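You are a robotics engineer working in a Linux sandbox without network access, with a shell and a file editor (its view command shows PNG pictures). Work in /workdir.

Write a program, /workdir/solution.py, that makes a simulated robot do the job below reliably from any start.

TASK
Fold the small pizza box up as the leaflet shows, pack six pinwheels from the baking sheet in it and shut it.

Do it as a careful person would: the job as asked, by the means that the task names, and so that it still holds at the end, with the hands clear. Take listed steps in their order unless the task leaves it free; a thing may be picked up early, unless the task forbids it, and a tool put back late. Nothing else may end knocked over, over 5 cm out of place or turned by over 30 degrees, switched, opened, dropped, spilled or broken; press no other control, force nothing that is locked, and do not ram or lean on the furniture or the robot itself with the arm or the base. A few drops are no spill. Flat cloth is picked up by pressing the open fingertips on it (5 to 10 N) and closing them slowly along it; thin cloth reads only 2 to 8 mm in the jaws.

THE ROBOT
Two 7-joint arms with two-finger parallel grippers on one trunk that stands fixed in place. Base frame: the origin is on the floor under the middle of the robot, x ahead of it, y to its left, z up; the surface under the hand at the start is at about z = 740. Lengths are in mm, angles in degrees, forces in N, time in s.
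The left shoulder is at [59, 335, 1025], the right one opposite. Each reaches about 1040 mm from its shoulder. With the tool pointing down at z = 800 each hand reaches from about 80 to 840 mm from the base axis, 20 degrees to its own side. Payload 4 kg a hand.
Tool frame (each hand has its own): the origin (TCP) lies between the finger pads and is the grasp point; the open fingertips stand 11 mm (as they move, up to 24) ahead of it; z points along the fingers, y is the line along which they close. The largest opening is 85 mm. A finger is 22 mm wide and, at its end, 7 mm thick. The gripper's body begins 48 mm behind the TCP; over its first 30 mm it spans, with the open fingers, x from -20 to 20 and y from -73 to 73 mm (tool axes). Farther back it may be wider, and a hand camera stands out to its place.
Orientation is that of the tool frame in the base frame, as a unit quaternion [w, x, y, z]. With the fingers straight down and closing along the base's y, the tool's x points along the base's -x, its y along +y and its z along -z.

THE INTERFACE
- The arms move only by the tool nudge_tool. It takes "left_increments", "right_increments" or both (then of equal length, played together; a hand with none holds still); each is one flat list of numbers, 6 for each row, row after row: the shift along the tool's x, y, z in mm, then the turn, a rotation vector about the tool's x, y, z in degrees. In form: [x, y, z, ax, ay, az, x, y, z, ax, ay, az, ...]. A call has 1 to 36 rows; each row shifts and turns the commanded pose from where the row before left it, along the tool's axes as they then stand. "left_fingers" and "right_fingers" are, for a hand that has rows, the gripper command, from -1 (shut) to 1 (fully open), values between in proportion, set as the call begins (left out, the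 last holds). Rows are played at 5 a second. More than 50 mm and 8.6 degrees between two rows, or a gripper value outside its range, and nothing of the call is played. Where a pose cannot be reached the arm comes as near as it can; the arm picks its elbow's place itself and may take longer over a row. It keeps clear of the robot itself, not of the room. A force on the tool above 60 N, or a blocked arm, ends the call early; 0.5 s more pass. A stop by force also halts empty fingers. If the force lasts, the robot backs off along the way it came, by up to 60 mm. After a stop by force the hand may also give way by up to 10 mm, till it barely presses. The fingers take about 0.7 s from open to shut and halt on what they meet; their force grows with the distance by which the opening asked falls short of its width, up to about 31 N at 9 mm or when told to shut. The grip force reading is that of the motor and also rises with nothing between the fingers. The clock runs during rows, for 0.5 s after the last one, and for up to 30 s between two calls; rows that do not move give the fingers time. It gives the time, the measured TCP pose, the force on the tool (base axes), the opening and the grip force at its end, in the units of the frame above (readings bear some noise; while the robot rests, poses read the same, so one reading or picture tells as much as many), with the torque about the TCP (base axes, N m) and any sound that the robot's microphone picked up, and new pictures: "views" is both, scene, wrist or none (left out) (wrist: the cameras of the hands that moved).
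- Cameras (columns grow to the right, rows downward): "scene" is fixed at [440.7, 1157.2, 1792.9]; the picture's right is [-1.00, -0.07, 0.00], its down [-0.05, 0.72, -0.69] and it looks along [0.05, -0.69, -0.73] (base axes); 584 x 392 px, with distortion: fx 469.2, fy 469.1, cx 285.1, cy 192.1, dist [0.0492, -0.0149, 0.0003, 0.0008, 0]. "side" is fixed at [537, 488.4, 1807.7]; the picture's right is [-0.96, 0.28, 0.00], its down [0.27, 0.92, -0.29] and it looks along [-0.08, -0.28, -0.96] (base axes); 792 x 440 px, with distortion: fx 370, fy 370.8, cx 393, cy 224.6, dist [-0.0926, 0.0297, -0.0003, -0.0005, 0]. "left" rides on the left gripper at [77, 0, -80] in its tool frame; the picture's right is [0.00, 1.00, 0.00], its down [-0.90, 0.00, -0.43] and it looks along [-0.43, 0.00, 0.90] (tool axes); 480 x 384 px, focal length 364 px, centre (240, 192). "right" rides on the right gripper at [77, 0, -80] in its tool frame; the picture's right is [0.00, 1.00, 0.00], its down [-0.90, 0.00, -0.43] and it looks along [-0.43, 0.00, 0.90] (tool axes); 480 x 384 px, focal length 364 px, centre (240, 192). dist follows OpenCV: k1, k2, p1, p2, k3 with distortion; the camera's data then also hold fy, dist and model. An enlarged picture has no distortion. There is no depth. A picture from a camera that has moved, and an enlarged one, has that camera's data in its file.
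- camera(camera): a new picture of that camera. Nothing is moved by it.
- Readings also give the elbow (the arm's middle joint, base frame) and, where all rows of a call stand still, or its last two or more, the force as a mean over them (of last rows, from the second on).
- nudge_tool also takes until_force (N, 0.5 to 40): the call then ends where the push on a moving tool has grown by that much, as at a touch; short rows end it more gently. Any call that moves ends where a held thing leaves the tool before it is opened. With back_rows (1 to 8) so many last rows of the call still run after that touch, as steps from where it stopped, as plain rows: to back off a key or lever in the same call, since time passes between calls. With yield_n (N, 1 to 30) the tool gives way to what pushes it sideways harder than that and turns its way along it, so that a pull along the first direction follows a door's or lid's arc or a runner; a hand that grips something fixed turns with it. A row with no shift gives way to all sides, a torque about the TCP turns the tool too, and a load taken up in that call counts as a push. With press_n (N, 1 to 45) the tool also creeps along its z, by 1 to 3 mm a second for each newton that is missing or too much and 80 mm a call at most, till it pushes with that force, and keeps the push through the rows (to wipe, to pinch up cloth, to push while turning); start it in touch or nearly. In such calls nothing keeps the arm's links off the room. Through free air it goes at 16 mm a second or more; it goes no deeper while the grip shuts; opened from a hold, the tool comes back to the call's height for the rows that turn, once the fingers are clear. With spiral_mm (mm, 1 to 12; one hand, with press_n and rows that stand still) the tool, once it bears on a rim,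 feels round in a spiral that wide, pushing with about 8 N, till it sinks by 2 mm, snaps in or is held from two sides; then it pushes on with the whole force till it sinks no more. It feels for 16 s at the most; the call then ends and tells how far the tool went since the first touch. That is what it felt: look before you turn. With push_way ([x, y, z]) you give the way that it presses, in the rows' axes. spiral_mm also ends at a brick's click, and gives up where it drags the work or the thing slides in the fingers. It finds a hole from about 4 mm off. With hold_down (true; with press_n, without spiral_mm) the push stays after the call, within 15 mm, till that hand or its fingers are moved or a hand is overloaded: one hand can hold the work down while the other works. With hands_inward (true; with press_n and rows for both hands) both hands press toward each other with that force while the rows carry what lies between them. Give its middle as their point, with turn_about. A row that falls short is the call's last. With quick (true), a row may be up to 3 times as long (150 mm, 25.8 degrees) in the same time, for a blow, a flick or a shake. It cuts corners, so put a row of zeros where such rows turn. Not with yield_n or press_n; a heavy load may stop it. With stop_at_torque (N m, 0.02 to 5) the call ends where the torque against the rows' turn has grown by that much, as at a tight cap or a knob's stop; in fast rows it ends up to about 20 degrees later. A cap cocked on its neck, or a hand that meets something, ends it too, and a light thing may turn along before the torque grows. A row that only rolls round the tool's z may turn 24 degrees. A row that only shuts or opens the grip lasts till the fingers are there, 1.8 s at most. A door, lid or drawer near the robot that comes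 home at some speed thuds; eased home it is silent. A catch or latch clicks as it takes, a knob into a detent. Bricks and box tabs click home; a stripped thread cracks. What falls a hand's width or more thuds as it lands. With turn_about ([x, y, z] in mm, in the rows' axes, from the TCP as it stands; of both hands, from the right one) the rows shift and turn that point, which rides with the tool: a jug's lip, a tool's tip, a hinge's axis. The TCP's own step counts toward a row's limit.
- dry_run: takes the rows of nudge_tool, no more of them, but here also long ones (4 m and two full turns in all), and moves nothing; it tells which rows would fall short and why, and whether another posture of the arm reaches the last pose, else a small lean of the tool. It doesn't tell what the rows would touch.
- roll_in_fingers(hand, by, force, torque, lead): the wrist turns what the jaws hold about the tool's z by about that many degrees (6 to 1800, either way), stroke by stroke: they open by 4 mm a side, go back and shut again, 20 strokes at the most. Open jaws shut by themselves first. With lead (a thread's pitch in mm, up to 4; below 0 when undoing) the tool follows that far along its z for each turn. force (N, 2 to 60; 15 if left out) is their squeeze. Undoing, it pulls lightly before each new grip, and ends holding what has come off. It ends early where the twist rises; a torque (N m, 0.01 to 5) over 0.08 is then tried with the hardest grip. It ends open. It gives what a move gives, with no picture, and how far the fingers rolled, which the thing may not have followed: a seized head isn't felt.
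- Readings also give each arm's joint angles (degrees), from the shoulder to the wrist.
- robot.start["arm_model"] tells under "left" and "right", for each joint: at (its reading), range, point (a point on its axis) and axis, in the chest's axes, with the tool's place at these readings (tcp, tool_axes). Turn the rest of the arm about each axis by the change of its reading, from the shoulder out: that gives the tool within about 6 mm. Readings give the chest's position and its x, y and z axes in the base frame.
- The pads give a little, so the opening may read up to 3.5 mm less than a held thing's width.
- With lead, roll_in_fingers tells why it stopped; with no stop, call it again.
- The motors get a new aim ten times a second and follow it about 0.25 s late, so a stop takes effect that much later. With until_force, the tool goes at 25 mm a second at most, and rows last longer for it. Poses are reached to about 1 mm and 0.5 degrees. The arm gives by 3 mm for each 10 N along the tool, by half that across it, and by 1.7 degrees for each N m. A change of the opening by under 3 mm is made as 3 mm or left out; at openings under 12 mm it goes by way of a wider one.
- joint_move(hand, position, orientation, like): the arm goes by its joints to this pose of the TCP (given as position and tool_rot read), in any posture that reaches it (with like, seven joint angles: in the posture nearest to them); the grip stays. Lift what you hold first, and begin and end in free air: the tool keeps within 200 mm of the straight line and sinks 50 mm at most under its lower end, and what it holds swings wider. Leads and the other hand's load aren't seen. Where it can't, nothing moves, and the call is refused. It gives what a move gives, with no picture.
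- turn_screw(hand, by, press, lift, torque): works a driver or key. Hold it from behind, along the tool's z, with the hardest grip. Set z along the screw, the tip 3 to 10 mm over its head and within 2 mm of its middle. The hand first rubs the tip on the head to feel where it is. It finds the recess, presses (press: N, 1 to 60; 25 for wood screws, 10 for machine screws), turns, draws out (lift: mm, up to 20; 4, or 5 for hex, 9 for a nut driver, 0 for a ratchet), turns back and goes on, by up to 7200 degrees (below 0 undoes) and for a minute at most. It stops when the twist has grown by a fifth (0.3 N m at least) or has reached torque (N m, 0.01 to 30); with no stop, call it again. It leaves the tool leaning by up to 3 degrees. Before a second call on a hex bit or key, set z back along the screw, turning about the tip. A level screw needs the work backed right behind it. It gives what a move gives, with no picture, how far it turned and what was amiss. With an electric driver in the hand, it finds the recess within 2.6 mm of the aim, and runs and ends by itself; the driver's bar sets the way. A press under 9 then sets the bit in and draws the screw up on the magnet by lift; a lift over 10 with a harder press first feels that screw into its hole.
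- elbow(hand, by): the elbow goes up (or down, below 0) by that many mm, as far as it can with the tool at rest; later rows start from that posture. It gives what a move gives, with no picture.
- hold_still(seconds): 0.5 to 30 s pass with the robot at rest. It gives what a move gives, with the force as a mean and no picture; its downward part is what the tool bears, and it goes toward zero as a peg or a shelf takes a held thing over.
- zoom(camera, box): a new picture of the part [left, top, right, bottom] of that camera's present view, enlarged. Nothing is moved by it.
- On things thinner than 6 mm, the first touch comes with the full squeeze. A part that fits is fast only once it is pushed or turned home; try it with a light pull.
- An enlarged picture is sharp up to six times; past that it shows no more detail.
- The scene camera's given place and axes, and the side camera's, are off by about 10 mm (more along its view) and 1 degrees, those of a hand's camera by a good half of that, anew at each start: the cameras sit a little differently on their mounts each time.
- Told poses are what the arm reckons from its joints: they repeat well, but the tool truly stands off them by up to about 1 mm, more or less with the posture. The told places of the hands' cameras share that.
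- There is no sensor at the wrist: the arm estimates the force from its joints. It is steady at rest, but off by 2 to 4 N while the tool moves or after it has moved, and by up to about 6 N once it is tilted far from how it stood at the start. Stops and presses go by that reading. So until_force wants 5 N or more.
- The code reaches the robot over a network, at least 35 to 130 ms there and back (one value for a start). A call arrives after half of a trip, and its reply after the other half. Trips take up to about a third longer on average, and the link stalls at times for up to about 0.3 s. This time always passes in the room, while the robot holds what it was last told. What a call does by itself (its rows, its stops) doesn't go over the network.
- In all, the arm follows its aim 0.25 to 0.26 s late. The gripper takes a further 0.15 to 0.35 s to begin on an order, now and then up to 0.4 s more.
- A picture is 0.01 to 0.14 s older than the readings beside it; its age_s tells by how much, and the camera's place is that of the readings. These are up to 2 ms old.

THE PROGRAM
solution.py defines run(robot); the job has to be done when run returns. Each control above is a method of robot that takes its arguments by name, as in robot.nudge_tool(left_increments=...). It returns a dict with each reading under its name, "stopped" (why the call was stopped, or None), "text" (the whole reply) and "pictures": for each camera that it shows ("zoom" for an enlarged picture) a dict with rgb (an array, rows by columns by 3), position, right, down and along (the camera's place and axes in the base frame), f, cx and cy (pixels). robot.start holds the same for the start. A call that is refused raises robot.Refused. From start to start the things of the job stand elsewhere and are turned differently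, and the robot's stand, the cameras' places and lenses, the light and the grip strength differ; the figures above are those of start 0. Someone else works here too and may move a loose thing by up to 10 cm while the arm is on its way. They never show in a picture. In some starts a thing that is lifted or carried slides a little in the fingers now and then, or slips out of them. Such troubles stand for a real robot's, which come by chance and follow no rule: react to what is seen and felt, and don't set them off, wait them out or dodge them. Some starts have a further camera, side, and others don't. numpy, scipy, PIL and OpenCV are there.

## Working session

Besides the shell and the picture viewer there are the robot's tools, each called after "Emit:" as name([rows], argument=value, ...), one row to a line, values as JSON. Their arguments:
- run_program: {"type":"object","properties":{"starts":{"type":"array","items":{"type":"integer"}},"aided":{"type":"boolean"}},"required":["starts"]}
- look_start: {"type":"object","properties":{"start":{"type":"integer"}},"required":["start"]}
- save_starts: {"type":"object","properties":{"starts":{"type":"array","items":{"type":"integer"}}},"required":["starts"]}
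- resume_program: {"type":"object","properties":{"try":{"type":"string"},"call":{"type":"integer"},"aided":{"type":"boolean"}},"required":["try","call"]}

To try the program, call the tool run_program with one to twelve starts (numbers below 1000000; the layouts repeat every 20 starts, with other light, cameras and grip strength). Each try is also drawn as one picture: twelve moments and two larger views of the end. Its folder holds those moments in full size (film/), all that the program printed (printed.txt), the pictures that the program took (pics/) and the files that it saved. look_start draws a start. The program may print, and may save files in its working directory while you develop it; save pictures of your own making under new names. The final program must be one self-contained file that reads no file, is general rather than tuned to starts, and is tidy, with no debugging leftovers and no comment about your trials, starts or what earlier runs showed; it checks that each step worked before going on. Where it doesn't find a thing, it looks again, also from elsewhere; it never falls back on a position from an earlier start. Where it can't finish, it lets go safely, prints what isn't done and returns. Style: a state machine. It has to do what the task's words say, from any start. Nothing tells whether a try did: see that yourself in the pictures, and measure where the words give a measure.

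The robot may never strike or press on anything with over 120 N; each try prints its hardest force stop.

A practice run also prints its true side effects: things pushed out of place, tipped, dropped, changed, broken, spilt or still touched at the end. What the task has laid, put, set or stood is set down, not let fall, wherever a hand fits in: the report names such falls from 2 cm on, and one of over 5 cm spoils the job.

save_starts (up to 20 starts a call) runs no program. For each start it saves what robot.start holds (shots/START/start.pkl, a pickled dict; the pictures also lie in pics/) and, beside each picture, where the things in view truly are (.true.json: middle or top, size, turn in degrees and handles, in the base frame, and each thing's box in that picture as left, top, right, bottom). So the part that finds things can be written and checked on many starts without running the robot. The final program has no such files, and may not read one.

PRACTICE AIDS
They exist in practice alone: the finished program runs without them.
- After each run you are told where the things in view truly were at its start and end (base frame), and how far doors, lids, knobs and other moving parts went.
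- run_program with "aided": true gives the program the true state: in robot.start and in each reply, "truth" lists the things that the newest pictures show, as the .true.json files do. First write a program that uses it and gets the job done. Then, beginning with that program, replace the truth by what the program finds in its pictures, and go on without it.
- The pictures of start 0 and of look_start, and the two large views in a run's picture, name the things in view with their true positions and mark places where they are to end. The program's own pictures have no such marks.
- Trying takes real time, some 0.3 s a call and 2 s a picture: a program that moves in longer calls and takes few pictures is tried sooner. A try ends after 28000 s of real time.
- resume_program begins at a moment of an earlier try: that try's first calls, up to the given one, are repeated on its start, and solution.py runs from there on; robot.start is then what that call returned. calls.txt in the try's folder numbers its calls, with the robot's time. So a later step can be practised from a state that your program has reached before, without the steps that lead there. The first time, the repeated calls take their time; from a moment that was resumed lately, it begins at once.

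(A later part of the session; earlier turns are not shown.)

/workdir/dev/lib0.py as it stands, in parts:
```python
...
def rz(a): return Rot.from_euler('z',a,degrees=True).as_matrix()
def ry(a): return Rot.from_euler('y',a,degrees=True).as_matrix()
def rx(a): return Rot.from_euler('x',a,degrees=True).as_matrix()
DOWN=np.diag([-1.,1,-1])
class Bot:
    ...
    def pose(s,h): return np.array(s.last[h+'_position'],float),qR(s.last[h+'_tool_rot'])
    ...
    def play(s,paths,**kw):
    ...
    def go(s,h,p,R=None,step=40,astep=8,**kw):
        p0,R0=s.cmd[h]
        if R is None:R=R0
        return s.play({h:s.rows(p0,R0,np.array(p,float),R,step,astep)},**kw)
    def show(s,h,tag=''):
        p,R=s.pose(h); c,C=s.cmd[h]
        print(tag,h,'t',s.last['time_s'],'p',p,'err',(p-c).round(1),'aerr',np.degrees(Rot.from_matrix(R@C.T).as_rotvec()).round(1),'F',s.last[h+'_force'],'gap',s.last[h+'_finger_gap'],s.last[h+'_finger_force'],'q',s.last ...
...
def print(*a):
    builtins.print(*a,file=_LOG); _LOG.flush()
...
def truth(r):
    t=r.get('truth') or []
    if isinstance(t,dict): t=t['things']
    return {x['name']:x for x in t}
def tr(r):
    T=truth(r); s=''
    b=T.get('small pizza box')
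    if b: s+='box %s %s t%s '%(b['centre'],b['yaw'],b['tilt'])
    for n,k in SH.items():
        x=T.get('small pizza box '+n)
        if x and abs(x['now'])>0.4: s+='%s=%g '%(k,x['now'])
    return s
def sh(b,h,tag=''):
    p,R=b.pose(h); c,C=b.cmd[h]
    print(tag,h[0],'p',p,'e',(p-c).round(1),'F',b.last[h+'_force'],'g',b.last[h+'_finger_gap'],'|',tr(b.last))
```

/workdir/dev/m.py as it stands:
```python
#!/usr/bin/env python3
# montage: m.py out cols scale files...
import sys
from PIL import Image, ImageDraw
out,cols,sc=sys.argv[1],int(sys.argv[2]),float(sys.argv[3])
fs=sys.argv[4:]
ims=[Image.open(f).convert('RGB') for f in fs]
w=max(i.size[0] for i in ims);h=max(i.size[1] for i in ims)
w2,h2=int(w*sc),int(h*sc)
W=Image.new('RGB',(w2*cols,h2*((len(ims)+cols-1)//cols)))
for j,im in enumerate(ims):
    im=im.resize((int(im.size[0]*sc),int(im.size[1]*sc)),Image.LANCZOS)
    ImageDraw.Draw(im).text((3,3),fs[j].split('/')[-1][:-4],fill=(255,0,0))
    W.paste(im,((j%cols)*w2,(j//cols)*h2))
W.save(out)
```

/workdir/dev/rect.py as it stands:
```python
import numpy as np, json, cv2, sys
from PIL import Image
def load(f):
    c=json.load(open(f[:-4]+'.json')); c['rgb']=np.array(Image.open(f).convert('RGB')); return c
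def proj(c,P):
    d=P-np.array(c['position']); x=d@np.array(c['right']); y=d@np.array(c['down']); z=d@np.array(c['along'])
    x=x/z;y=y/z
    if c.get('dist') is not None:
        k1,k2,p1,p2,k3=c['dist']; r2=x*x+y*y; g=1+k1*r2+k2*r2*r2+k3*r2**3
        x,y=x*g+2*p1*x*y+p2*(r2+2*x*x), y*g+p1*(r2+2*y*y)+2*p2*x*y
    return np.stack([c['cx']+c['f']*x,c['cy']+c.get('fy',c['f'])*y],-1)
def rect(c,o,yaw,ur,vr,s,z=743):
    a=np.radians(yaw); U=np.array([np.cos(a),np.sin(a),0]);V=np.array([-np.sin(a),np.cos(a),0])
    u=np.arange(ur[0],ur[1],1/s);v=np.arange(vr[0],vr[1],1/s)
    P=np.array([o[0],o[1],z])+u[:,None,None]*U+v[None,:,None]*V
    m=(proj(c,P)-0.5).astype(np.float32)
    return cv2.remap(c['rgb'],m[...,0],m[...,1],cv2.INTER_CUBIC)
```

```bash
cd /workdir; d=$(ls -d runs/* | tail -1); ls $d $d/pics | tr '\n' ' '; cat $d/log.txt | grep -v -E '^(right_|chest|left_(joint|elbow|tool))'; dev/m.py /tmp/a.png 3 1 $d/pics/*zoom.png $d/pics/00[1-9]_scene.png
```

```text
runs/004_start7: calls.txt film film.png log.txt pics printed.txt solution.py  runs/004_start7/pics: 000_left.json 000_left.png 000_right.json 000_right.png 000_scene.json 000_scene.png 000_side.json 000_side.png 002_zoom.json 002_zoom.png 022_scene.json 022_scene.png 034_zoom.json 034_zoom.png  l p [298.  216.2 963.2] e [ 0.   0.2 -0.8] F [-0.1, 0.5, -0.3] g 0.0 | box [453.0, 176.0, 741.0] 0.0 t0 
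 l p [294.  215.6 778.6] e [-1.  -0.4 -0.4] F [-0.5, 1.3, -0.5] g 0.0 | box [453.0, 176.0, 741.0] 0.0 t0 
STOP stopped in row 9 (left hand): the force on the tool changed by as much as was asked; the commanded pose now lies on the row's line, as far along as the tool got
touch l p [295.3 215.6 764. ] e [0. 0. 0.] F [0.6, -0.1, 0.3] g 0.0 | box [453.0, 176.0, 741.0] 0.0 t0 
time_s: 6.2
left_position: [295.3, 215.6, 764.0]
left_force: [0.6, -0.1, 0.3]
left_torque: [-0.15, -0.07, 0.24]
left_finger_gap: 0.0
left_finger_force: 28.7
left joints allow a turn about the tool's z of: [100.0, -360.0]
stopped in row 9 (left hand): the force on the tool changed by as much as was asked; the commanded pose now lies on the row's line, as far along as the tool got
still l p [295.3 215.6 764.1] e [0.  0.  0.1] F [0.5, -0.1, 0.2] g 0.0 | box [453.0, 176.0, 741.0] 0.0 t0 
down1 l p [295.5 215.6 763.9] e [0.2 0.  0.9] F [0.6, 0.4, 2.9] g 0.0 | box [453.0, 176.0, 741.0] 0.0 t0 
down1 l p [295.5 215.6 763.9] e [0.2 0.  1.9] F [-0.1, 0.5, 6.8] g 0.0 | box [453.0, 176.0, 741.0] 0.0 t0 
down1 l p [295.5 215.6 763.9] e [0.2 0.  2.9] F [-0.1, 0.6, 9.8] g 0.0 | box [453.0, 176.0, 741.0] 0.0 t0 
zero l p [295.5 215.6 763.9] e [0.2 0.  2.9] F [-0.2, 0.7, 9.8] g 0.0 | box [453.0, 176.0, 741.0] 0.0 t0 
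up1 l p [295.5 215.6 763.9] e [0.2 0.  1.9] F [0.0, 0.5, 6.7] g 0.0 | box [453.0, 176.0, 741.0] 0.0 t0 
up1 l p [295.5 215.6 763.9] e [0.2 0.  0.9] F [0.3, 0.4, 3.8] g 0.0 | box [453.0, 176.0, 741.0] 0.0 t0 
up1 l p [295.5 215.6 764. ] e [0.2 0.  0. ] F [0.4, 0.1, 0.6] g 0.0 | box [453.0, 176.0, 741.0] 0.0 t0 
up1 l p [295.7 215.6 765.1] e [0.4 0.  0.1] F [0.6, 0.6, -0.1] g 0.0 | box [453.0, 176.0, 741.0] 0.0 t0 
up1 l p [295.  216.4 766.3] e [-0.3  0.8  0.3] F [0.6, 0.7, -1.1] g 0.0 | box [453.0, 176.0, 741.0] 0.0 t0 
up1 l p [295.2 216.6 767.1] e [-0.1  1.   0.1] F [1.1, 0.8, -1.4] g 0.0 | box [453.0, 176.0, 741.0] 0.0 t0 
up1 l p [294.9 216.7 768.2] e [-0.4  1.1  0.2] F [0.4, 0.9, -1.7] g 0.0 | box [453.0, 176.0, 741.0] 0.0 t0 
 right t 20.6 p [486.4  91.6 915.7] err [  3.4 -24.3   3.9] aerr [-1.3  1.3 -5. ] F [-1.6, 1.3, 1.7] gap 0.0 28.6 q [4.9, 87.7, -117.6, 84.2, 91.2, 93.9, 175.3]
 r p [483.6  88.9 781.1] e [  0.6 -27.    4.3] F [-1.3, -0.5, 1.4] g 0.0 | box [453.0, 176.0, 741.0] 0.0 t0 
STOP stopped in row 13 (right hand): the force on the tool changed by as much as was asked; the commanded pose now lies on the row's line, as far along as the tool got
touch r p [484.3  87.7 769.2] e [0. 0. 0.] F [-3.2, -0.3, 2.4] g 0.0 | box [453.0, 176.0, 742.0] 0.0 t0 
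down r p [484.1  88.4 769. ] e [-0.2  0.7  2.8] F [-2.2, -1.0, 5.0] g 0.0 | box [453.0, 177.0, 741.0] 0.0 t0 
z 4.0
in -148.0 l p [293.5 216.6 768.3] e [-0.5  0.6  0.3] F [0.1, 0.1, -1.4] g 0.0 | box [453.0, 177.0, 741.0] 0.0 t0 
in -147.3 l p [294.4 217.1 768.1] e [-0.3  1.1  0.1] F [-0.9, 0.7, -2.0] g 0.0 | box [453.0, 177.0, 741.0] 0.0 t0 
in -146.6 l p [294.7 216.  768.5] e [-0.7  0.   0.5] F [-1.2, 0.4, -2.5] g 0.0 | box [453.0, 177.0, 741.0] 0.0 t0 
in -145.9 l p [295.4 216.9 768.3] e [-0.7  0.9  0.3] F [-0.7, 0.1, -2.5] g 0.0 | box [453.0, 177.0, 741.0] 0.0 t0 
in -145.2 l p [296.9 216.7 768.3] e [0.1 0.7 0.3] F [-1.4, 0.3, -1.8] g 0.0 | box [453.0, 177.0, 741.0] 0.0 t0 
in -144.5 l p [296.9 216.8 768.3] e [-0.6  0.8  0.3] F [-1.3, 0.3, -1.8] g 0.0 | box [453.0, 177.0, 741.0] 0.0 t0 
in -143.8 l p [298.3 216.5 768.2] e [0.1 0.5 0.2] F [-2.1, -0.4, -2.4] g 0.0 | box [453.0, 177.0, 741.0] 0.0 t0 
in -143.1 l p [298.2 216.6 768.1] e [-0.7  0.6  0.1] F [-2.1, -0.4, -2.3] g 0.0 | box [453.0, 177.0, 741.0] 0.0 t0 
 r p [484.1  88.4 769. ] e [-0.2  0.7  2.8] F [-2.1, -0.8, 4.8] g 0.0 | box [453.0, 177.0, 741.0] 0.0 t0 
Traceback (most recent call last):
  File "/workdir/dev/m.py", line 7, in <module>
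    ims=[Image.open(f).convert('RGB') for f in fs]
         ~~~~~~~~~~^^^
    fp = builtins.open(filename, "rb")
FileNotFoundError: [Errno 2] No such file or directory: 'runs/004_start7/pics/00[1-9]_scene.png'
```

View /tmp/a.png

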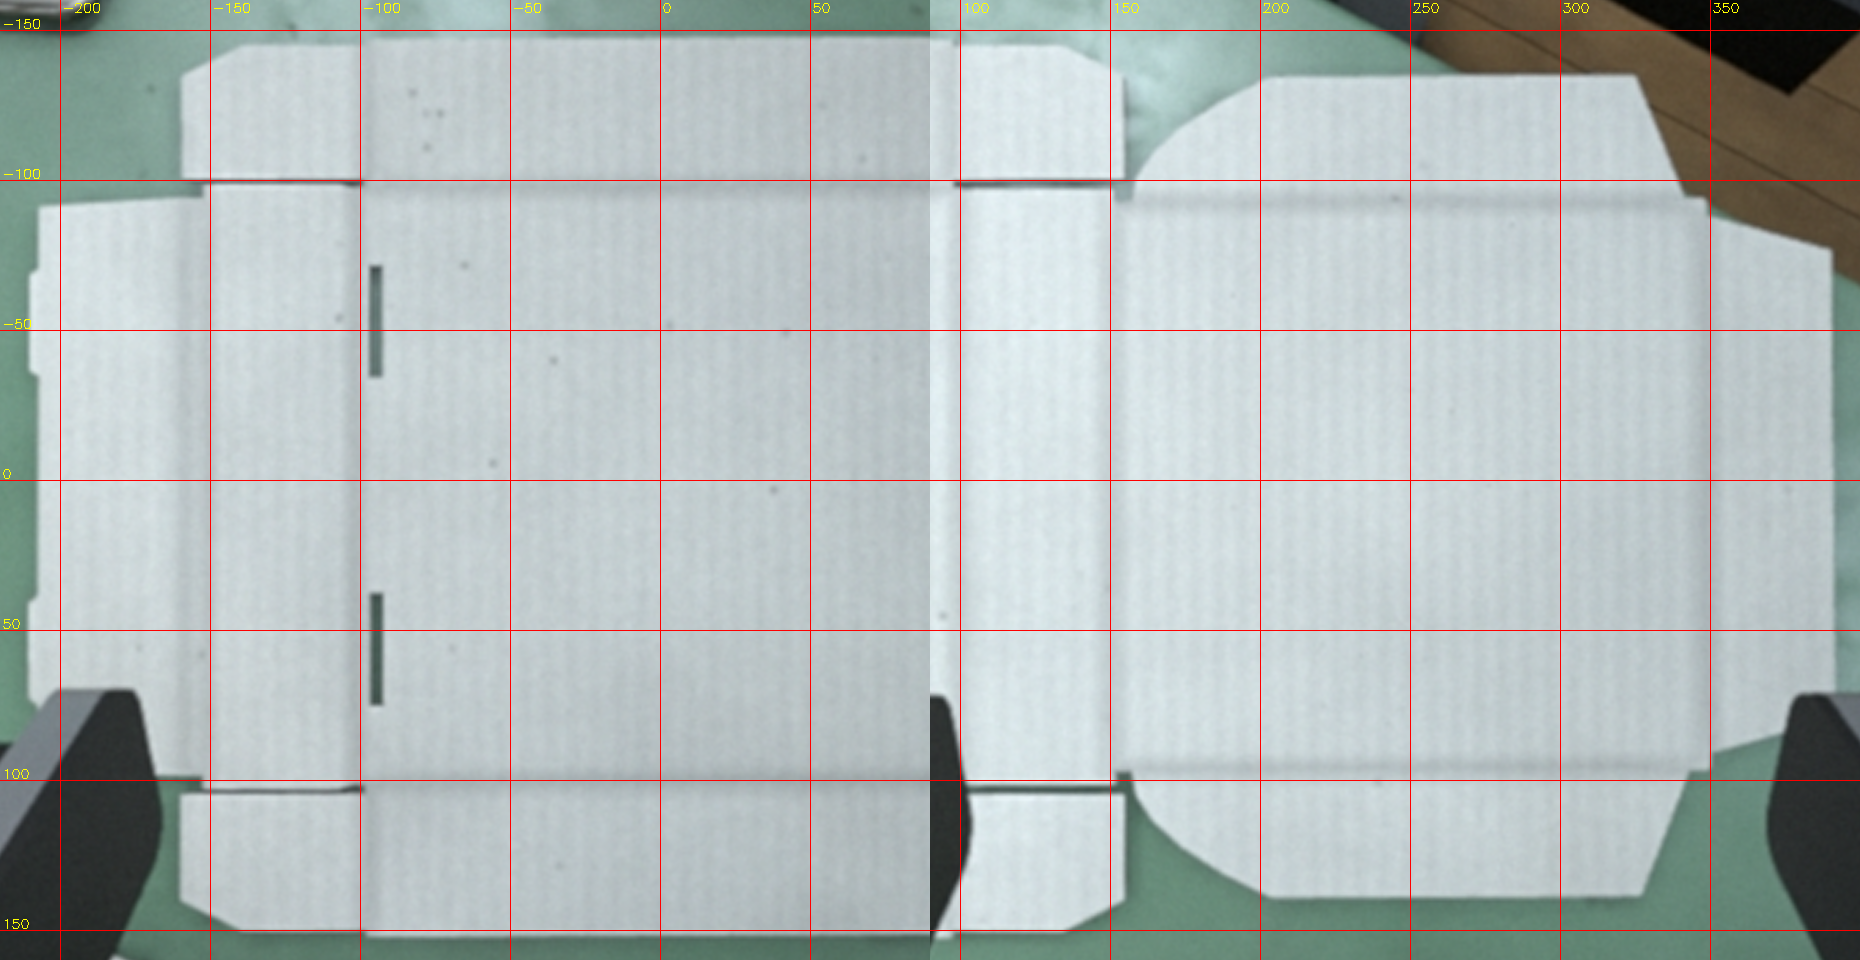

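```bash
cd /workdir; d=$(ls -d runs/* | tail -1); dev/m.py /tmp/a.png 3 1 $d/pics/*zoom.png $d/pics/022_scene.png
```

```text
(no output)
```

View /tmp/a.png

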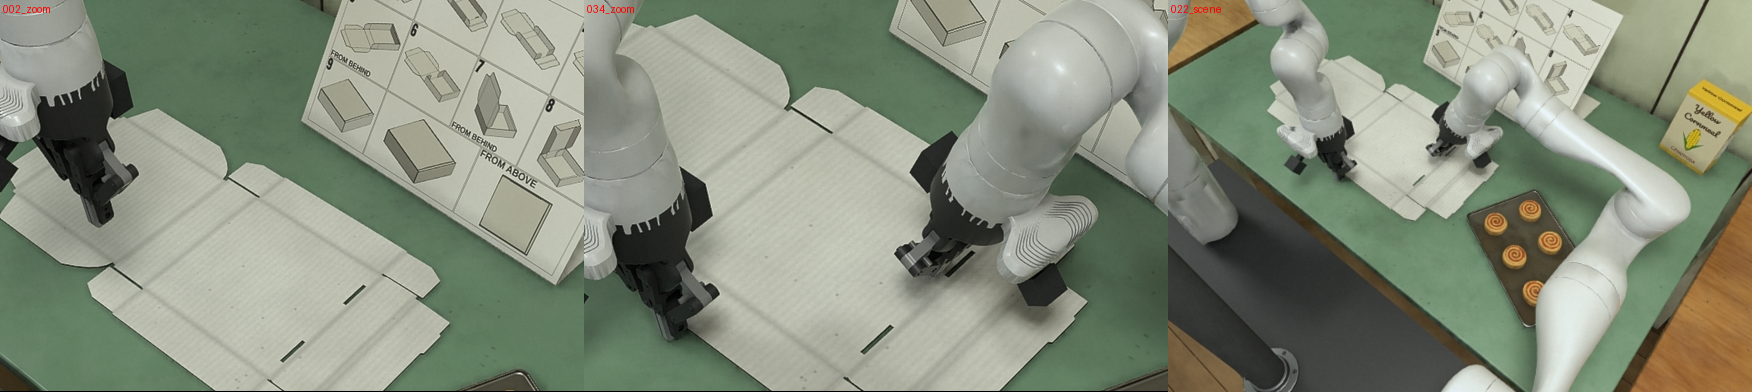

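```bash
cd /workdir; cat dev/lib0.py > solution.py; cat >> solution.py <<'E'
def run(robot):
    b=Bot(robot)
    R=ry(25.4)@DOWN
    b.go('left',np.array([430,0,1330])-R@np.array([77,0,-80]),R); b.show('left')
    RR=rx(90)@DOWN
    P=np.array([430,60,900])
    b.go('right',[430,-100,950],RR)
    b.go('right',P,RR); b.show('right')
    out=[]
    def shot():
        r=robot.zoom(camera='left',box=[100,70,340,262]); out.append([list(map(float,b.pose('right')[0])),b.pose('right')[1].tolist()])
    shot()
    b.play({'right':[b.cmd['right']]*5},right_fingers=-1); shot()
    b.go('right',P,ry(90)@RR); b.show('right'); shot()
    b.play({'right':[b.cmd['right']]*5},right_fingers=1); shot()
    json.dump(out,open('poses.json','w'))
E
cat > /tmp/post.py <<'E'
import sys,glob; sys.path.insert(0,'/workdir/dev')
from rect import *
d=sorted(glob.glob('/workdir/runs/*'))[-1]
print(open(d+'/log.txt').read())
ims=[]
for k,(f,(p,R)) in enumerate(zip(sorted(glob.glob(d+'/pics/*zoom.png')),json.load(open(d+'/poses.json')))):
    c=load(f); R=np.array(R); s=3
    ax=R[:,0] if k<2 else R[:,1]
    a=np.arange(-110,130,1/s); z=np.arange(-230,40,1/s)
    P=np.array(p)+a[:,None,None]*ax+z[None,:,None]*R[:,2]
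    m=(proj(c,P)-.5).astype(np.float32); A=cv2.remap(c['rgb'],m[...,0],m[...,1],cv2.INTER_CUBIC)
    A=(255*(A/255.)**0.6).astype(np.uint8)
    for v in range(-220,40,20): cv2.line(A,((v+230)*s,0),((v+230)*s,999),(255,0,0),1); cv2.putText(A,str(v),((v+230)*s+2,12),0,.45,(255,255,0))
    for u in range(-100,130,20): cv2.line(A,(0,(u+110)*s),(999,(u+110)*s),(255,0,0),1); cv2.putText(A,str(u),(2,(u+110)*s-2),0,.45,(255,255,0))
    ims.append(A)
Image.fromarray(np.vstack([np.hstack(ims[:2]),np.hstack(ims[2:])])).save('/tmp/a.png')
E
```

```text
(no output)
```

Emit:
run_program(starts=[7])

```text
start 7: the program ran to its end; ended at 16 s after 10 calls; force stops 0; side effects: none; picture: runs/005_start7/film.png
truly, at the start (base frame, mm): small pizza box middle [453.0, 176.0, 741.0], turned 0.0 degrees; pinwheel middle [374.0, -187.0, 755.0], turned 144.0 degrees; small pizza box inside top [453.0, 178.0, 743.0], turned 0.0 degrees; pinwheel middle [408.0, -294.0, 755.0], turned 133.0 degrees; pinwheel middle [480.0, -151.0, 755.0], turned -162.0 degrees; pinwheel middle [444.0, -222.0, 755.0], turned -23.0 degrees; pinwheel middle [338.0, -259.0, 755.0], turned -109.0 degrees; pinwheel middle [410.0, -116.0, 755.0], turned -106.0 degrees; small pizza box right front ear middle [574.0, 48.0, 741.0], turned to -0.0 degrees (shut 90.0, open 0.0); small pizza box right side middle [575.0, 176.0, 741.0], turned to 0.0 degrees (shut 90.0, open 0.0); small pizza box front wall middle [453.0, 50.0, 741.0], turned to -0.0 degrees (shut 90.0, open 0.0); small pizza box wall top middle [452.0, 22.0, 741.0], turned to -0.0 degrees (shut 90.0, open 0.0); small pizza box inner wall middle [452.0, -5.0, 741.0], turned to 0.0 degrees (shut 90.0, open 0.0);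 pizza box leaflet middle [775.0, 113.0, 873.0], turned -94.0 degrees; baking sheet middle [409.0, -205.0, 744.0], turned 153.0 degrees; box of yellow cornmeal middle [835.0, -330.0, 825.0], turned -100.0 degrees
truly, at the end (base frame, mm): small pizza box middle [453.0, 176.0, 741.0], turned 0.0 degrees; pinwheel middle [374.0, -187.0, 755.0], turned 144.0 degrees; small pizza box inside top [453.0, 178.0, 743.0], turned 0.0 degrees; pinwheel middle [408.0, -294.0, 755.0], turned 133.0 degrees; pinwheel middle [480.0, -151.0, 755.0], turned -162.0 degrees; pinwheel middle [444.0, -222.0, 755.0], turned -23.0 degrees; pinwheel middle [338.0, -259.0, 755.0], turned -109.0 degrees; pinwheel middle [410.0, -116.0, 755.0], turned -106.0 degrees; small pizza box front wall middle [453.0, 50.0, 741.0], turned to -0.0 degrees (shut 90.0, open 0.0); small pizza box wall top middle [452.0, 22.0, 741.0], turned to -0.0 degrees (shut 90.0, open 0.0); small pizza box inner wall middle [452.0, -5.0, 741.0], turned to 0.0 degrees (shut 90.0, open 0.0); small pizza box left front ear middle [332.0, 50.0, 741.0], turned to -0.0 degrees (shut 90.0, open 0.0); small pizza box right front ear middle [574.0, 48.0, 741.0], turned to -0.0 degrees (shut 90.0, open 0.0); small pizza box left side middle [332.0, 177.0, 741.0], turned to 0.0 degrees (shut 90.0, open 0.0); small pizza box right side middle [575.0, 176.0, 741.0], turned to 0.0 degrees (shut 90.0, open 0.0); small pizza box back wall middle [454.0, 303.0, 741.0], turned to -0.0 degrees (shut 90.0, open 0.0)
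truly, parts that move: small pizza box right front ear turns from 90 (shut) to 0 (open) degrees: -0 at the start, -0 to -0 on the way, -0 at the end; small pizza box right side turns from 90 (shut) to 0 (open) degrees: 0 at the start, 0 to 0 on the way, 0 at the end; small pizza box front wall turns from 90 (shut) to 0 (open) degrees: -0 at the start, -0 to -0 on the way, -0 at the end; small pizza box wall top turns from 90 (shut) to 0 (open) degrees: -0 at the start, -0 to -0 on the way, -0 at the end; small pizza box inner wall turns from 90 (shut) to 0 (open) degrees: 0 at the start, 0 to 0 on the way, 0 at the end; small pizza box left front ear turns from 90 (shut) to 0 (open) degrees: -0 at the start, -0 to -0 on the way, -0 at the end; small pizza box left side turns from 90 (shut) to 0 (open) degrees: 0 at the start, 0 to 0 on the way, 0 at the end; small pizza box back wall turns from 90 (shut) to 0 (open) degrees: -0 at the start, -0 to -0 on the way, -0 at the end
```

```bash
rm /tmp/a.png; python3 /tmp/post.py
```

```text
 left t 1.9 p [ 497.7   45.2 1123.9] err [  32.5   45.2 -100.8] aerr [  0.1 -11.8   0.2] F [-0.9, 0.6, -0.3] gap 85.3 0.0 q [24.5, 43.0, -16.4, 31.2, 3.2, 117.7, 143.2]
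 right t 6.7 p [429.2  60.  899.8] err [-0.8  0.  -0.2] aerr [0.1 0.1 0.1] F [-2.5, 0.3, 0.0] gap 85.3 0.1 q [-34.0, 111.7, -83.5, 114.7, 42.6, 9.5, 159.4]
 right t 12.8 p [429.2  60.1 899.9] err [-0.8  0.1 -0.1] aerr [-0.1  0.2  0.1] F [-2.5, -0.8, 1.4] gap 0.0 29.0 q [-33.5, 107.1, -79.1, 114.7, 1.5, 7.2, 108.4]
```

View /tmp/a.png

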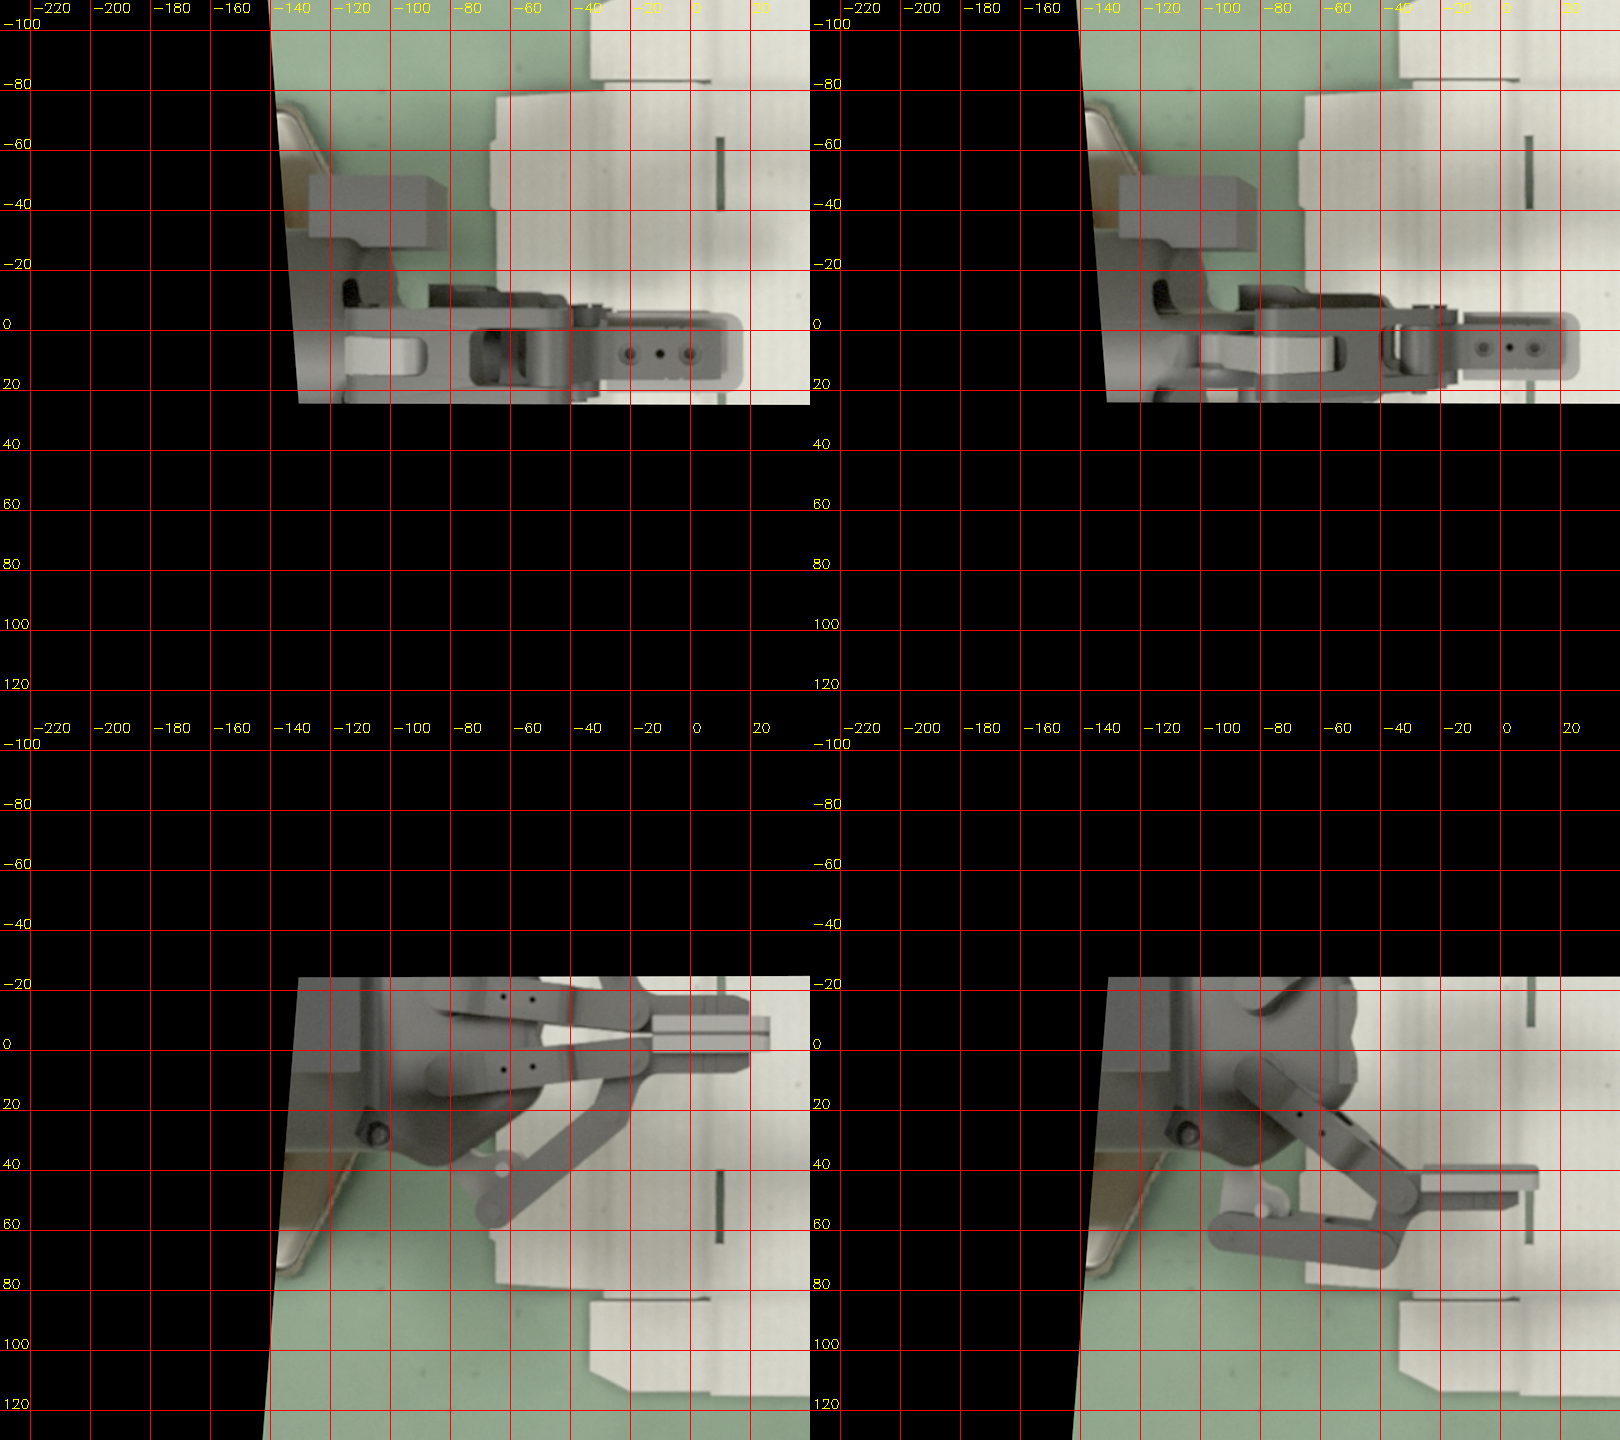

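```bash
cd /workdir; cat >> dev/lib0.py <<'E'
def setup(robot,yaw=None,o=None):
    b=Bot(robot)
    B=truth(robot.start)['small pizza box']; o=np.array(B['centre'][:2]+[740.]); RB=rz(B['yaw'])
    W=lambda u,v,z:o+RB@np.array([u,v,z])
    def tip(h,P,R=None,**kw):
        if R is None:R=b.cmd[h][1]
        return b.go(h,P-R[:,2]*24,R,**kw)
    return b,RB,W,tip
E
cat dev/lib0.py > solution.py; cat >> solution.py <<'E'
def run(robot):
    b,RB,W,tip=setup(robot)
    RL=RB@DOWN
    tip('left',W(-163,40,200),RL,left_fingers=-1)
    tip('left',W(-163,40,5))
    RR=RB@rx(25)@rz(-20)@DOWN
    tip('right',W(0,-60,150),RR,right_fingers=-1); b.show('right')
    tip('right',W(0,-60,15))
    tip('right',W(0,-60,-10),step=2,until_force=8,views='both'); sh(b,'right','touch')
    b.go('right',b.cmd['right'][0]-[0,0,6]); sh(b,'right','down')
    z=0.7
    tip('left',W(-160,40,z)); sh(b,'left')
    for k in range(5):
        tip('left',W(-158.5+k*.7,40,z)); sh(b,'left','in %.1f'%(-158.5+k*.7+11))
    L=158.5-4*.7-11-96.5
    for a in [2,4,7,10,15,20,30,40,50,60]:
        r=L-0.02*a
        tip('left',W(-96.5-11-r*math.cos(math.radians(a)),40,z+r*math.sin(math.radians(min(a,25)))),step=2); sh(b,'left','arc %d'%a)
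        if a in(10,30): robot.zoom(camera='scene',box=[60,80,260,220])
    for u in [-110,-100,-96,-92,-88,-84,-80,-76]:
        tip('left',W(u-11,40,25),step=4); sh(b,'left','push %d'%u)
        tip('left',W(-140-11,40,25),step=10); sh(b,'left','   back')
    b.last=robot.hold_still(seconds=10); sh(b,'left','10 s')
    b.last=robot.hold_still(seconds=30); sh(b,'left','30 s')
    sh(b,'right')
    robot.zoom(camera='scene',box=[60,80,260,220])
E
cat > dev/last.sh <<'E'
#!/bin/bash
# last.sh [cols scale] : log and zoom montage of the newest run
d=$(ls -d /workdir/runs/* | tail -1); echo $d; cat $d/log.txt; rm -f /tmp/a.png
if [ -n "$1" ]; then /workdir/dev/m.py /tmp/a.png $1 $2 $d/pics/*zoom.png; fi
E
chmod +x dev/last.sh
```

```text
(no output)
```

Emit:
run_program(starts=[7], aided=true)

```text
start 7: the program ran to its end; ended at 107 s after 43 calls; force stops 0; side effects: pizzabox is still touched; picture: runs/006_start7/film.png
truly, at the start (base frame, mm): small pizza box middle [453.0, 176.0, 741.0], turned 0.0 degrees; pinwheel middle [374.0, -187.0, 755.0], turned 144.0 degrees; small pizza box inside top [453.0, 178.0, 743.0], turned 0.0 degrees; pinwheel middle [408.0, -294.0, 755.0], turned 133.0 degrees; pinwheel middle [480.0, -151.0, 755.0], turned -162.0 degrees; pinwheel middle [444.0, -222.0, 755.0], turned -23.0 degrees; pinwheel middle [338.0, -259.0, 755.0], turned -109.0 degrees; pinwheel middle [410.0, -116.0, 755.0], turned -106.0 degrees; small pizza box right front ear middle [574.0, 48.0, 741.0], turned to -0.0 degrees (shut 90.0, open 0.0); small pizza box right side middle [575.0, 176.0, 741.0], turned to 0.0 degrees (shut 90.0, open 0.0); small pizza box front wall middle [453.0, 50.0, 741.0], turned to -0.0 degrees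 (shut 90.0, open 0.0); small pizza box wall top middle [452.0, 22.0, 741.0], turned to -0.0 degrees (shut 90.0, open 0.0); small pizza box inner wall middle [452.0, -5.0, 741.0], turned to 0.0 degrees (shut 90.0, open 0.0); pizza box leaflet middle [775.0, 113.0, 873.0], turned -94.0 degrees; baking sheet middle [409.0, -205.0, 744.0], turned 153.0 degrees; box of yellow cornmeal middle [835.0, -330.0, 825.0], turned -100.0 degrees
truly, at the end (base frame, mm): small pizza box middle [454.0, 177.0, 741.0], turned 0.0 degrees; pinwheel middle [374.0, -187.0, 755.0], turned 144.0 degrees; small pizza box inside top [454.0, 179.0, 743.0], turned 0.0 degrees; pinwheel middle [408.0, -294.0, 755.0], turned 133.0 degrees; pinwheel middle [480.0, -151.0, 755.0], turned -162.0 degrees; pinwheel middle [444.0, -222.0, 755.0], turned -23.0 degrees; pinwheel middle [338.0, -259.0, 755.0], turned -109.0 degrees; pinwheel middle [410.0, -116.0, 755.0], turned -106.0 degrees; small pizza box front wall middle [453.0, 51.0, 741.0], turned to 0.0 degrees (shut 90.0, open 0.0); small pizza box left side middle [333.0, 178.0, 741.0], turned to 0.0 degrees (shut 90.0, open 0.0); small pizza box wall top middle [453.0, 23.0, 741.0], turned to -0.0 degrees (shut 90.0, open 0.0); small pizza box left back ear middle [333.0, 303.0, 741.0], turned to 0.0 degrees (shut 90.0, open 0.0); small pizza box inner wall middle [453.0, -4.0, 741.0], turned to -0.0 degrees (shut 90.0, open 0.0); small pizza box right front ear middle [574.0, 49.0, 741.0], turned to 0.0 degrees (shut 90.0, open 0.0); small pizza box left front ear middle [332.0, 50.0, 741.0], turned to 0.0 degrees (shut 90.0, open 0.0); small pizza box right side middle [575.0, 176.0, 741.0], turned to 0.0 degrees (shut 90.0, open 0.0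)
truly, parts that move: small pizza box right front ear turns from 90 (shut) to 0 (open) degrees: -0 at the start, -0 to -0 on the way, 0 at the end; small pizza box right side turns from 90 (shut) to 0 (open) degrees: 0 at the start, 0 to 0 on the way, 0 at the end; small pizza box front wall turns from 90 (shut) to 0 (open) degrees: -0 at the start, -0 to -0 on the way, 0 at the end; small pizza box wall top turns from 90 (shut) to 0 (open) degrees: -0 at the start, -0 to -0 on the way, -0 at the end; small pizza box inner wall turns from 90 (shut) to 0 (open) degrees: 0 at the start, 0 to 0 on the way, -0 at the end; small pizza box left side turns from 90 (shut) to 0 (open) degrees: 0 at the start, 0 to 0 on the way, 0 at the end; small pizza box left back ear turns from 90 (shut) to 0 (open) degrees: 0 at the start, 0 to 0 on the way, 0 at the end; small pizza box left front ear turns from 90 (shut) to 0 (open) degrees: -0 at the start, -0 to -0 on the way, 0 at the end
```

```bash
/workdir/dev/last.sh 3 0.9
```

```text
/workdir/runs/006_start7
 right t 7.3 p [453.3 105.4 911.9] err [ 0.3 -0.5  0.1] aerr [-0.2 -0.  -0.1] F [-4.0, 0.9, -0.7] gap 0.0 29.3 q [6.2, 48.3, -57.9, 88.7, 33.0, 44.3, 93.2]
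STOP stopped in row 9 (right hand): the force on the tool changed by as much as was asked; the commanded pose now lies on the row's line, as far along as the tool got
touch r p [453.8 104.6 767.5] e [0. 0. 0.] F [-3.5, 1.4, 3.5] g 0.0 | box [453.0, 177.0, 741.0] 0.0 t0 
down r p [453.4 104.7 766.5] e [-0.4  0.1  5. ] F [-3.9, -0.5, 11.9] g 0.0 | box [453.0, 177.0, 741.0] 0.0 t0 
 l p [292.9 215.9 764.5] e [-0.1 -0.1 -0.2] F [-0.9, 0.8, 1.3] g 0.0 | box [453.0, 177.0, 741.0] 0.0 t0 
in -147.5 l p [294.7 215.7 765. ] e [ 0.2 -0.3  0.3] F [-0.6, 1.4, 0.1] g 0.0 | box [453.0, 177.0, 741.0] 0.0 t0 
in -146.8 l p [294.6 215.8 764.8] e [-0.6 -0.2  0.1] F [-0.6, 1.3, 0.1] g 0.0 | box [453.0, 177.0, 741.0] 0.0 t0 
in -146.1 l p [296.  215.6 764.8] e [ 0.1 -0.4  0.1] F [-0.7, 1.0, -0.5] g 0.0 | box [453.0, 177.0, 741.0] 0.0 t0 
in -145.4 l p [296.  215.6 764.8] e [-0.6 -0.4  0.1] F [-0.7, 1.0, -0.6] g 0.0 | box [453.0, 177.0, 741.0] 0.0 t0 
in -144.7 l p [297.3 215.5 765. ] e [ 0.  -0.5  0.3] F [-1.5, 0.2, -0.3] g 0.0 | box [453.0, 177.0, 741.0] 0.0 t0 
arc 2 l p [297.1 215.4 766.3] e [-0.3 -0.6 -0.1] F [-0.7, 0.6, -1.2] g 0.0 | box [453.0, 177.0, 741.0] 0.0 t0 
arc 4 l p [297.6 215.7 768.5] e [ 0.1 -0.3  0.4] F [-0.7, 0.4, -1.9] g 0.0 | box [453.0, 177.0, 741.0] 0.0 t0 
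arc 7 l p [297.5 215.8 770.6] e [-0.3 -0.2  0. ] F [-0.2, 0.8, -1.6] g 0.0 | box [453.0, 177.0, 741.0] 0.0 t0 
arc 10 l p [298.7 215.3 773.2] e [ 0.5 -0.7  0.2] F [-0.4, 0.9, -1.6] g 0.0 | box [453.0, 177.0, 741.0] 0.0 t0 
arc 15 l p [299.8 215.5 777.6] e [ 0.6 -0.5  0.5] F [-1.2, 1.1, -2.3] g 0.0 | box [453.0, 177.0, 741.0] 0.0 t0 
arc 20 l p [300.3 215.  781.6] e [-0.3 -1.   0.6] F [-1.2, 1.1, -1.2] g 0.0 | box [453.0, 177.0, 741.0] 0.0 t0 
arc 30 l p [304.7 215.6 785.5] e [ 0.4 -0.4  0.7] F [-2.2, 0.5, -1.9] g 0.0 | box [454.0, 177.0, 741.0] 0.0 t0 
arc 40 l p [309.2 216.  785. ] e [0.  0.  0.3] F [-1.1, -0.5, -0.9] g 0.0 | box [454.0, 177.0, 741.0] 0.0 t0 
arc 50 l p [314.6 215.3 785.6] e [-0.6 -0.7  1. ] F [-2.7, 0.1, -1.2] g 0.0 | box [454.0, 177.0, 741.0] 0.0 t0 
arc 60 l p [322.4 215.5 785.2] e [ 0.4 -0.5  0.6] F [-1.9, 0.2, -0.7] g 0.0 | box [454.0, 177.0, 741.0] 0.0 t0 
push -110 l p [332.1 215.7 789.7] e [ 0.1 -0.3  0.7] F [-2.5, -1.3, -1.7] g 0.0 | box [454.0, 177.0, 741.0] 0.0 t0 
   back l p [302.1 215.9 789.6] e [ 0.1 -0.1  0.6] F [1.5, 0.6, -0.5] g 0.0 | box [454.0, 177.0, 741.0] 0.0 t0 
push -100 l p [341.6 215.6 790.1] e [-0.4 -0.4  1.1] F [-1.7, 0.6, -2.4] g 0.0 | box [454.0, 177.0, 741.0] 0.0 t0 
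   back l p [301.8 216.  789.9] e [-0.2  0.   0.9] F [1.2, 0.8, 0.2] g 0.0 | box [454.0, 177.0, 741.0] 0.0 t0 
push -96 l p [346.1 215.7 789.5] e [ 0.1 -0.3  0.5] F [-1.4, 0.8, -1.1] g 0.0 | box [454.0, 177.0, 741.0] 0.0 t0 
   back l p [302.2 215.7 789.8] e [ 0.2 -0.3  0.8] F [0.0, -0.7, 0.3] g 0.0 | box [454.0, 177.0, 741.0] 0.0 t0 
push -92 l p [349.8 215.6 790.1] e [-0.2 -0.4  1.1] F [-1.5, 0.5, 0.3] g 0.0 | box [454.0, 177.0, 741.0] 0.0 t0 
   back l p [301.8 216.3 790.2] e [-0.2  0.3  1.2] F [0.6, 0.1, -1.3] g 0.0 | box [454.0, 177.0, 741.0] 0.0 t0 
push -88 l p [353.7 215.6 789.6] e [-0.3 -0.4  0.6] F [-1.4, 1.2, -2.0] g 0.0 | box [454.0, 177.0, 741.0] 0.0 t0 
   back l p [301.6 215.9 789.9] e [-0.4 -0.1  0.9] F [0.4, 0.1, -2.3] g 0.0 | box [454.0, 177.0, 741.0] 0.0 t0 
push -84 l p [357.7 216.1 789.7] e [-0.3  0.1  0.7] F [-2.1, 0.0, 0.3] g 0.0 | box [454.0, 177.0, 741.0] 0.0 t0 
   back l p [301.7 215.6 789.9] e [-0.3 -0.4  0.9] F [0.6, 0.4, -1.4] g 0.0 | box [454.0, 177.0, 741.0] 0.0 t0 
push -80 l p [361.8 215.6 789.4] e [-0.2 -0.4  0.4] F [-1.3, -0.1, -1.0] g 0.0 | box [454.0, 177.0, 741.0] 0.0 t0 
   back l p [301.6 215.8 790. ] e [-0.4 -0.2  1. ] F [0.9, 0.1, 0.2] g 0.0 | box [454.0, 177.0, 741.0] 0.0 t0 
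push -76 l p [365.5 215.5 789.3] e [-0.5 -0.5  0.3] F [-0.8, 0.3, -0.5] g 0.0 | box [454.0, 177.0, 741.0] 0.0 t0 
   back l p [301.8 216.2 790.1] e [-0.2  0.2  1.1] F [1.0, 1.1, -0.3] g 0.0 | box [454.0, 177.0, 741.0] 0.0 t0 
10 s l p [302.1 216.1 789.9] e [0.1 0.1 0.9] F [1.1, 1.1, -0.4] g 0.0 | box [454.0, 177.0, 741.0] 0.0 t0 
30 s l p [302.1 216.1 789.9] e [0.1 0.1 0.9] F [0.9, 1.2, -0.2] g 0.0 | box [454.0, 177.0, 741.0] 0.0 t0 
 r p [454.4 105.3 766.5] e [0.6 0.7 5. ] F [-2.9, 0.8, 11.5] g 0.0 | box [454.0, 177.0, 741.0] 0.0 t0 
```

View /tmp/a.png

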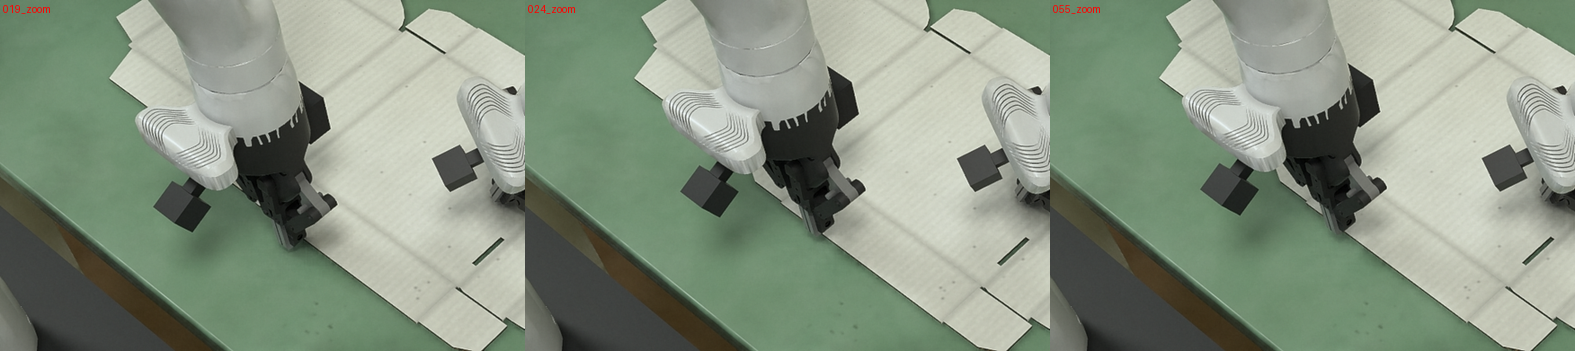

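```bash
cd /workdir; cat dev/lib0.py > solution.py; cat >> solution.py <<'E'
def run(robot):
    b,RB,W,tip=setup(robot)
    RL=RB@DOWN
    tip('left',W(-163,40,200),RL,left_fingers=-1)
    tip('left',W(-163,40,5))
    RR=RB@rx(25)@rz(-20)@DOWN
    tip('right',W(0,-60,150),RR,right_fingers=-1)
    tip('right',W(0,-60,15))
    tip('right',W(0,-60,-10),step=2,until_force=8,views='both')
    b.go('right',b.cmd['right'][0]-[0,0,10]); sh(b,'right','down')
    z=0.5
    tip('left',W(-160,40,z))
    for k in range(9):
        u=-156+k
        tip('left',W(u,40,z)); sh(b,'left','in %.1f'%(u+11))
        if b.last['left_force'][0]<-6: break
    L=-u-11-96.5
    for a in [4,10,20,30,45,60]:
        r=L-0.02*a
        tip('left',W(-96.5-11-r*math.cos(math.radians(a)),40,z+r*math.sin(math.radians(min(a,25)))),step=2); sh(b,'left','arc %d'%a)
        if a in(10,30): robot.zoom(camera='scene',box=[60,80,260,220])
    if 'LS' not in tr(b.last): return
    for u in [-110,-96,-88,-80,-72]:
        tip('left',W(u-11,40,25),step=4); sh(b,'left','push %d'%u)
        tip('left',W(-140-11,40,25),step=10); print('   back',tr(b.last))
    b.last=robot.hold_still(seconds=10); print('10 s',tr(b.last))
    b.last=robot.hold_still(seconds=30); print('30 s',tr(b.last))
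    sh(b,'right')
    robot.zoom(camera='scene',box=[60,80,260,220])
E
```

```text
(no output)
```

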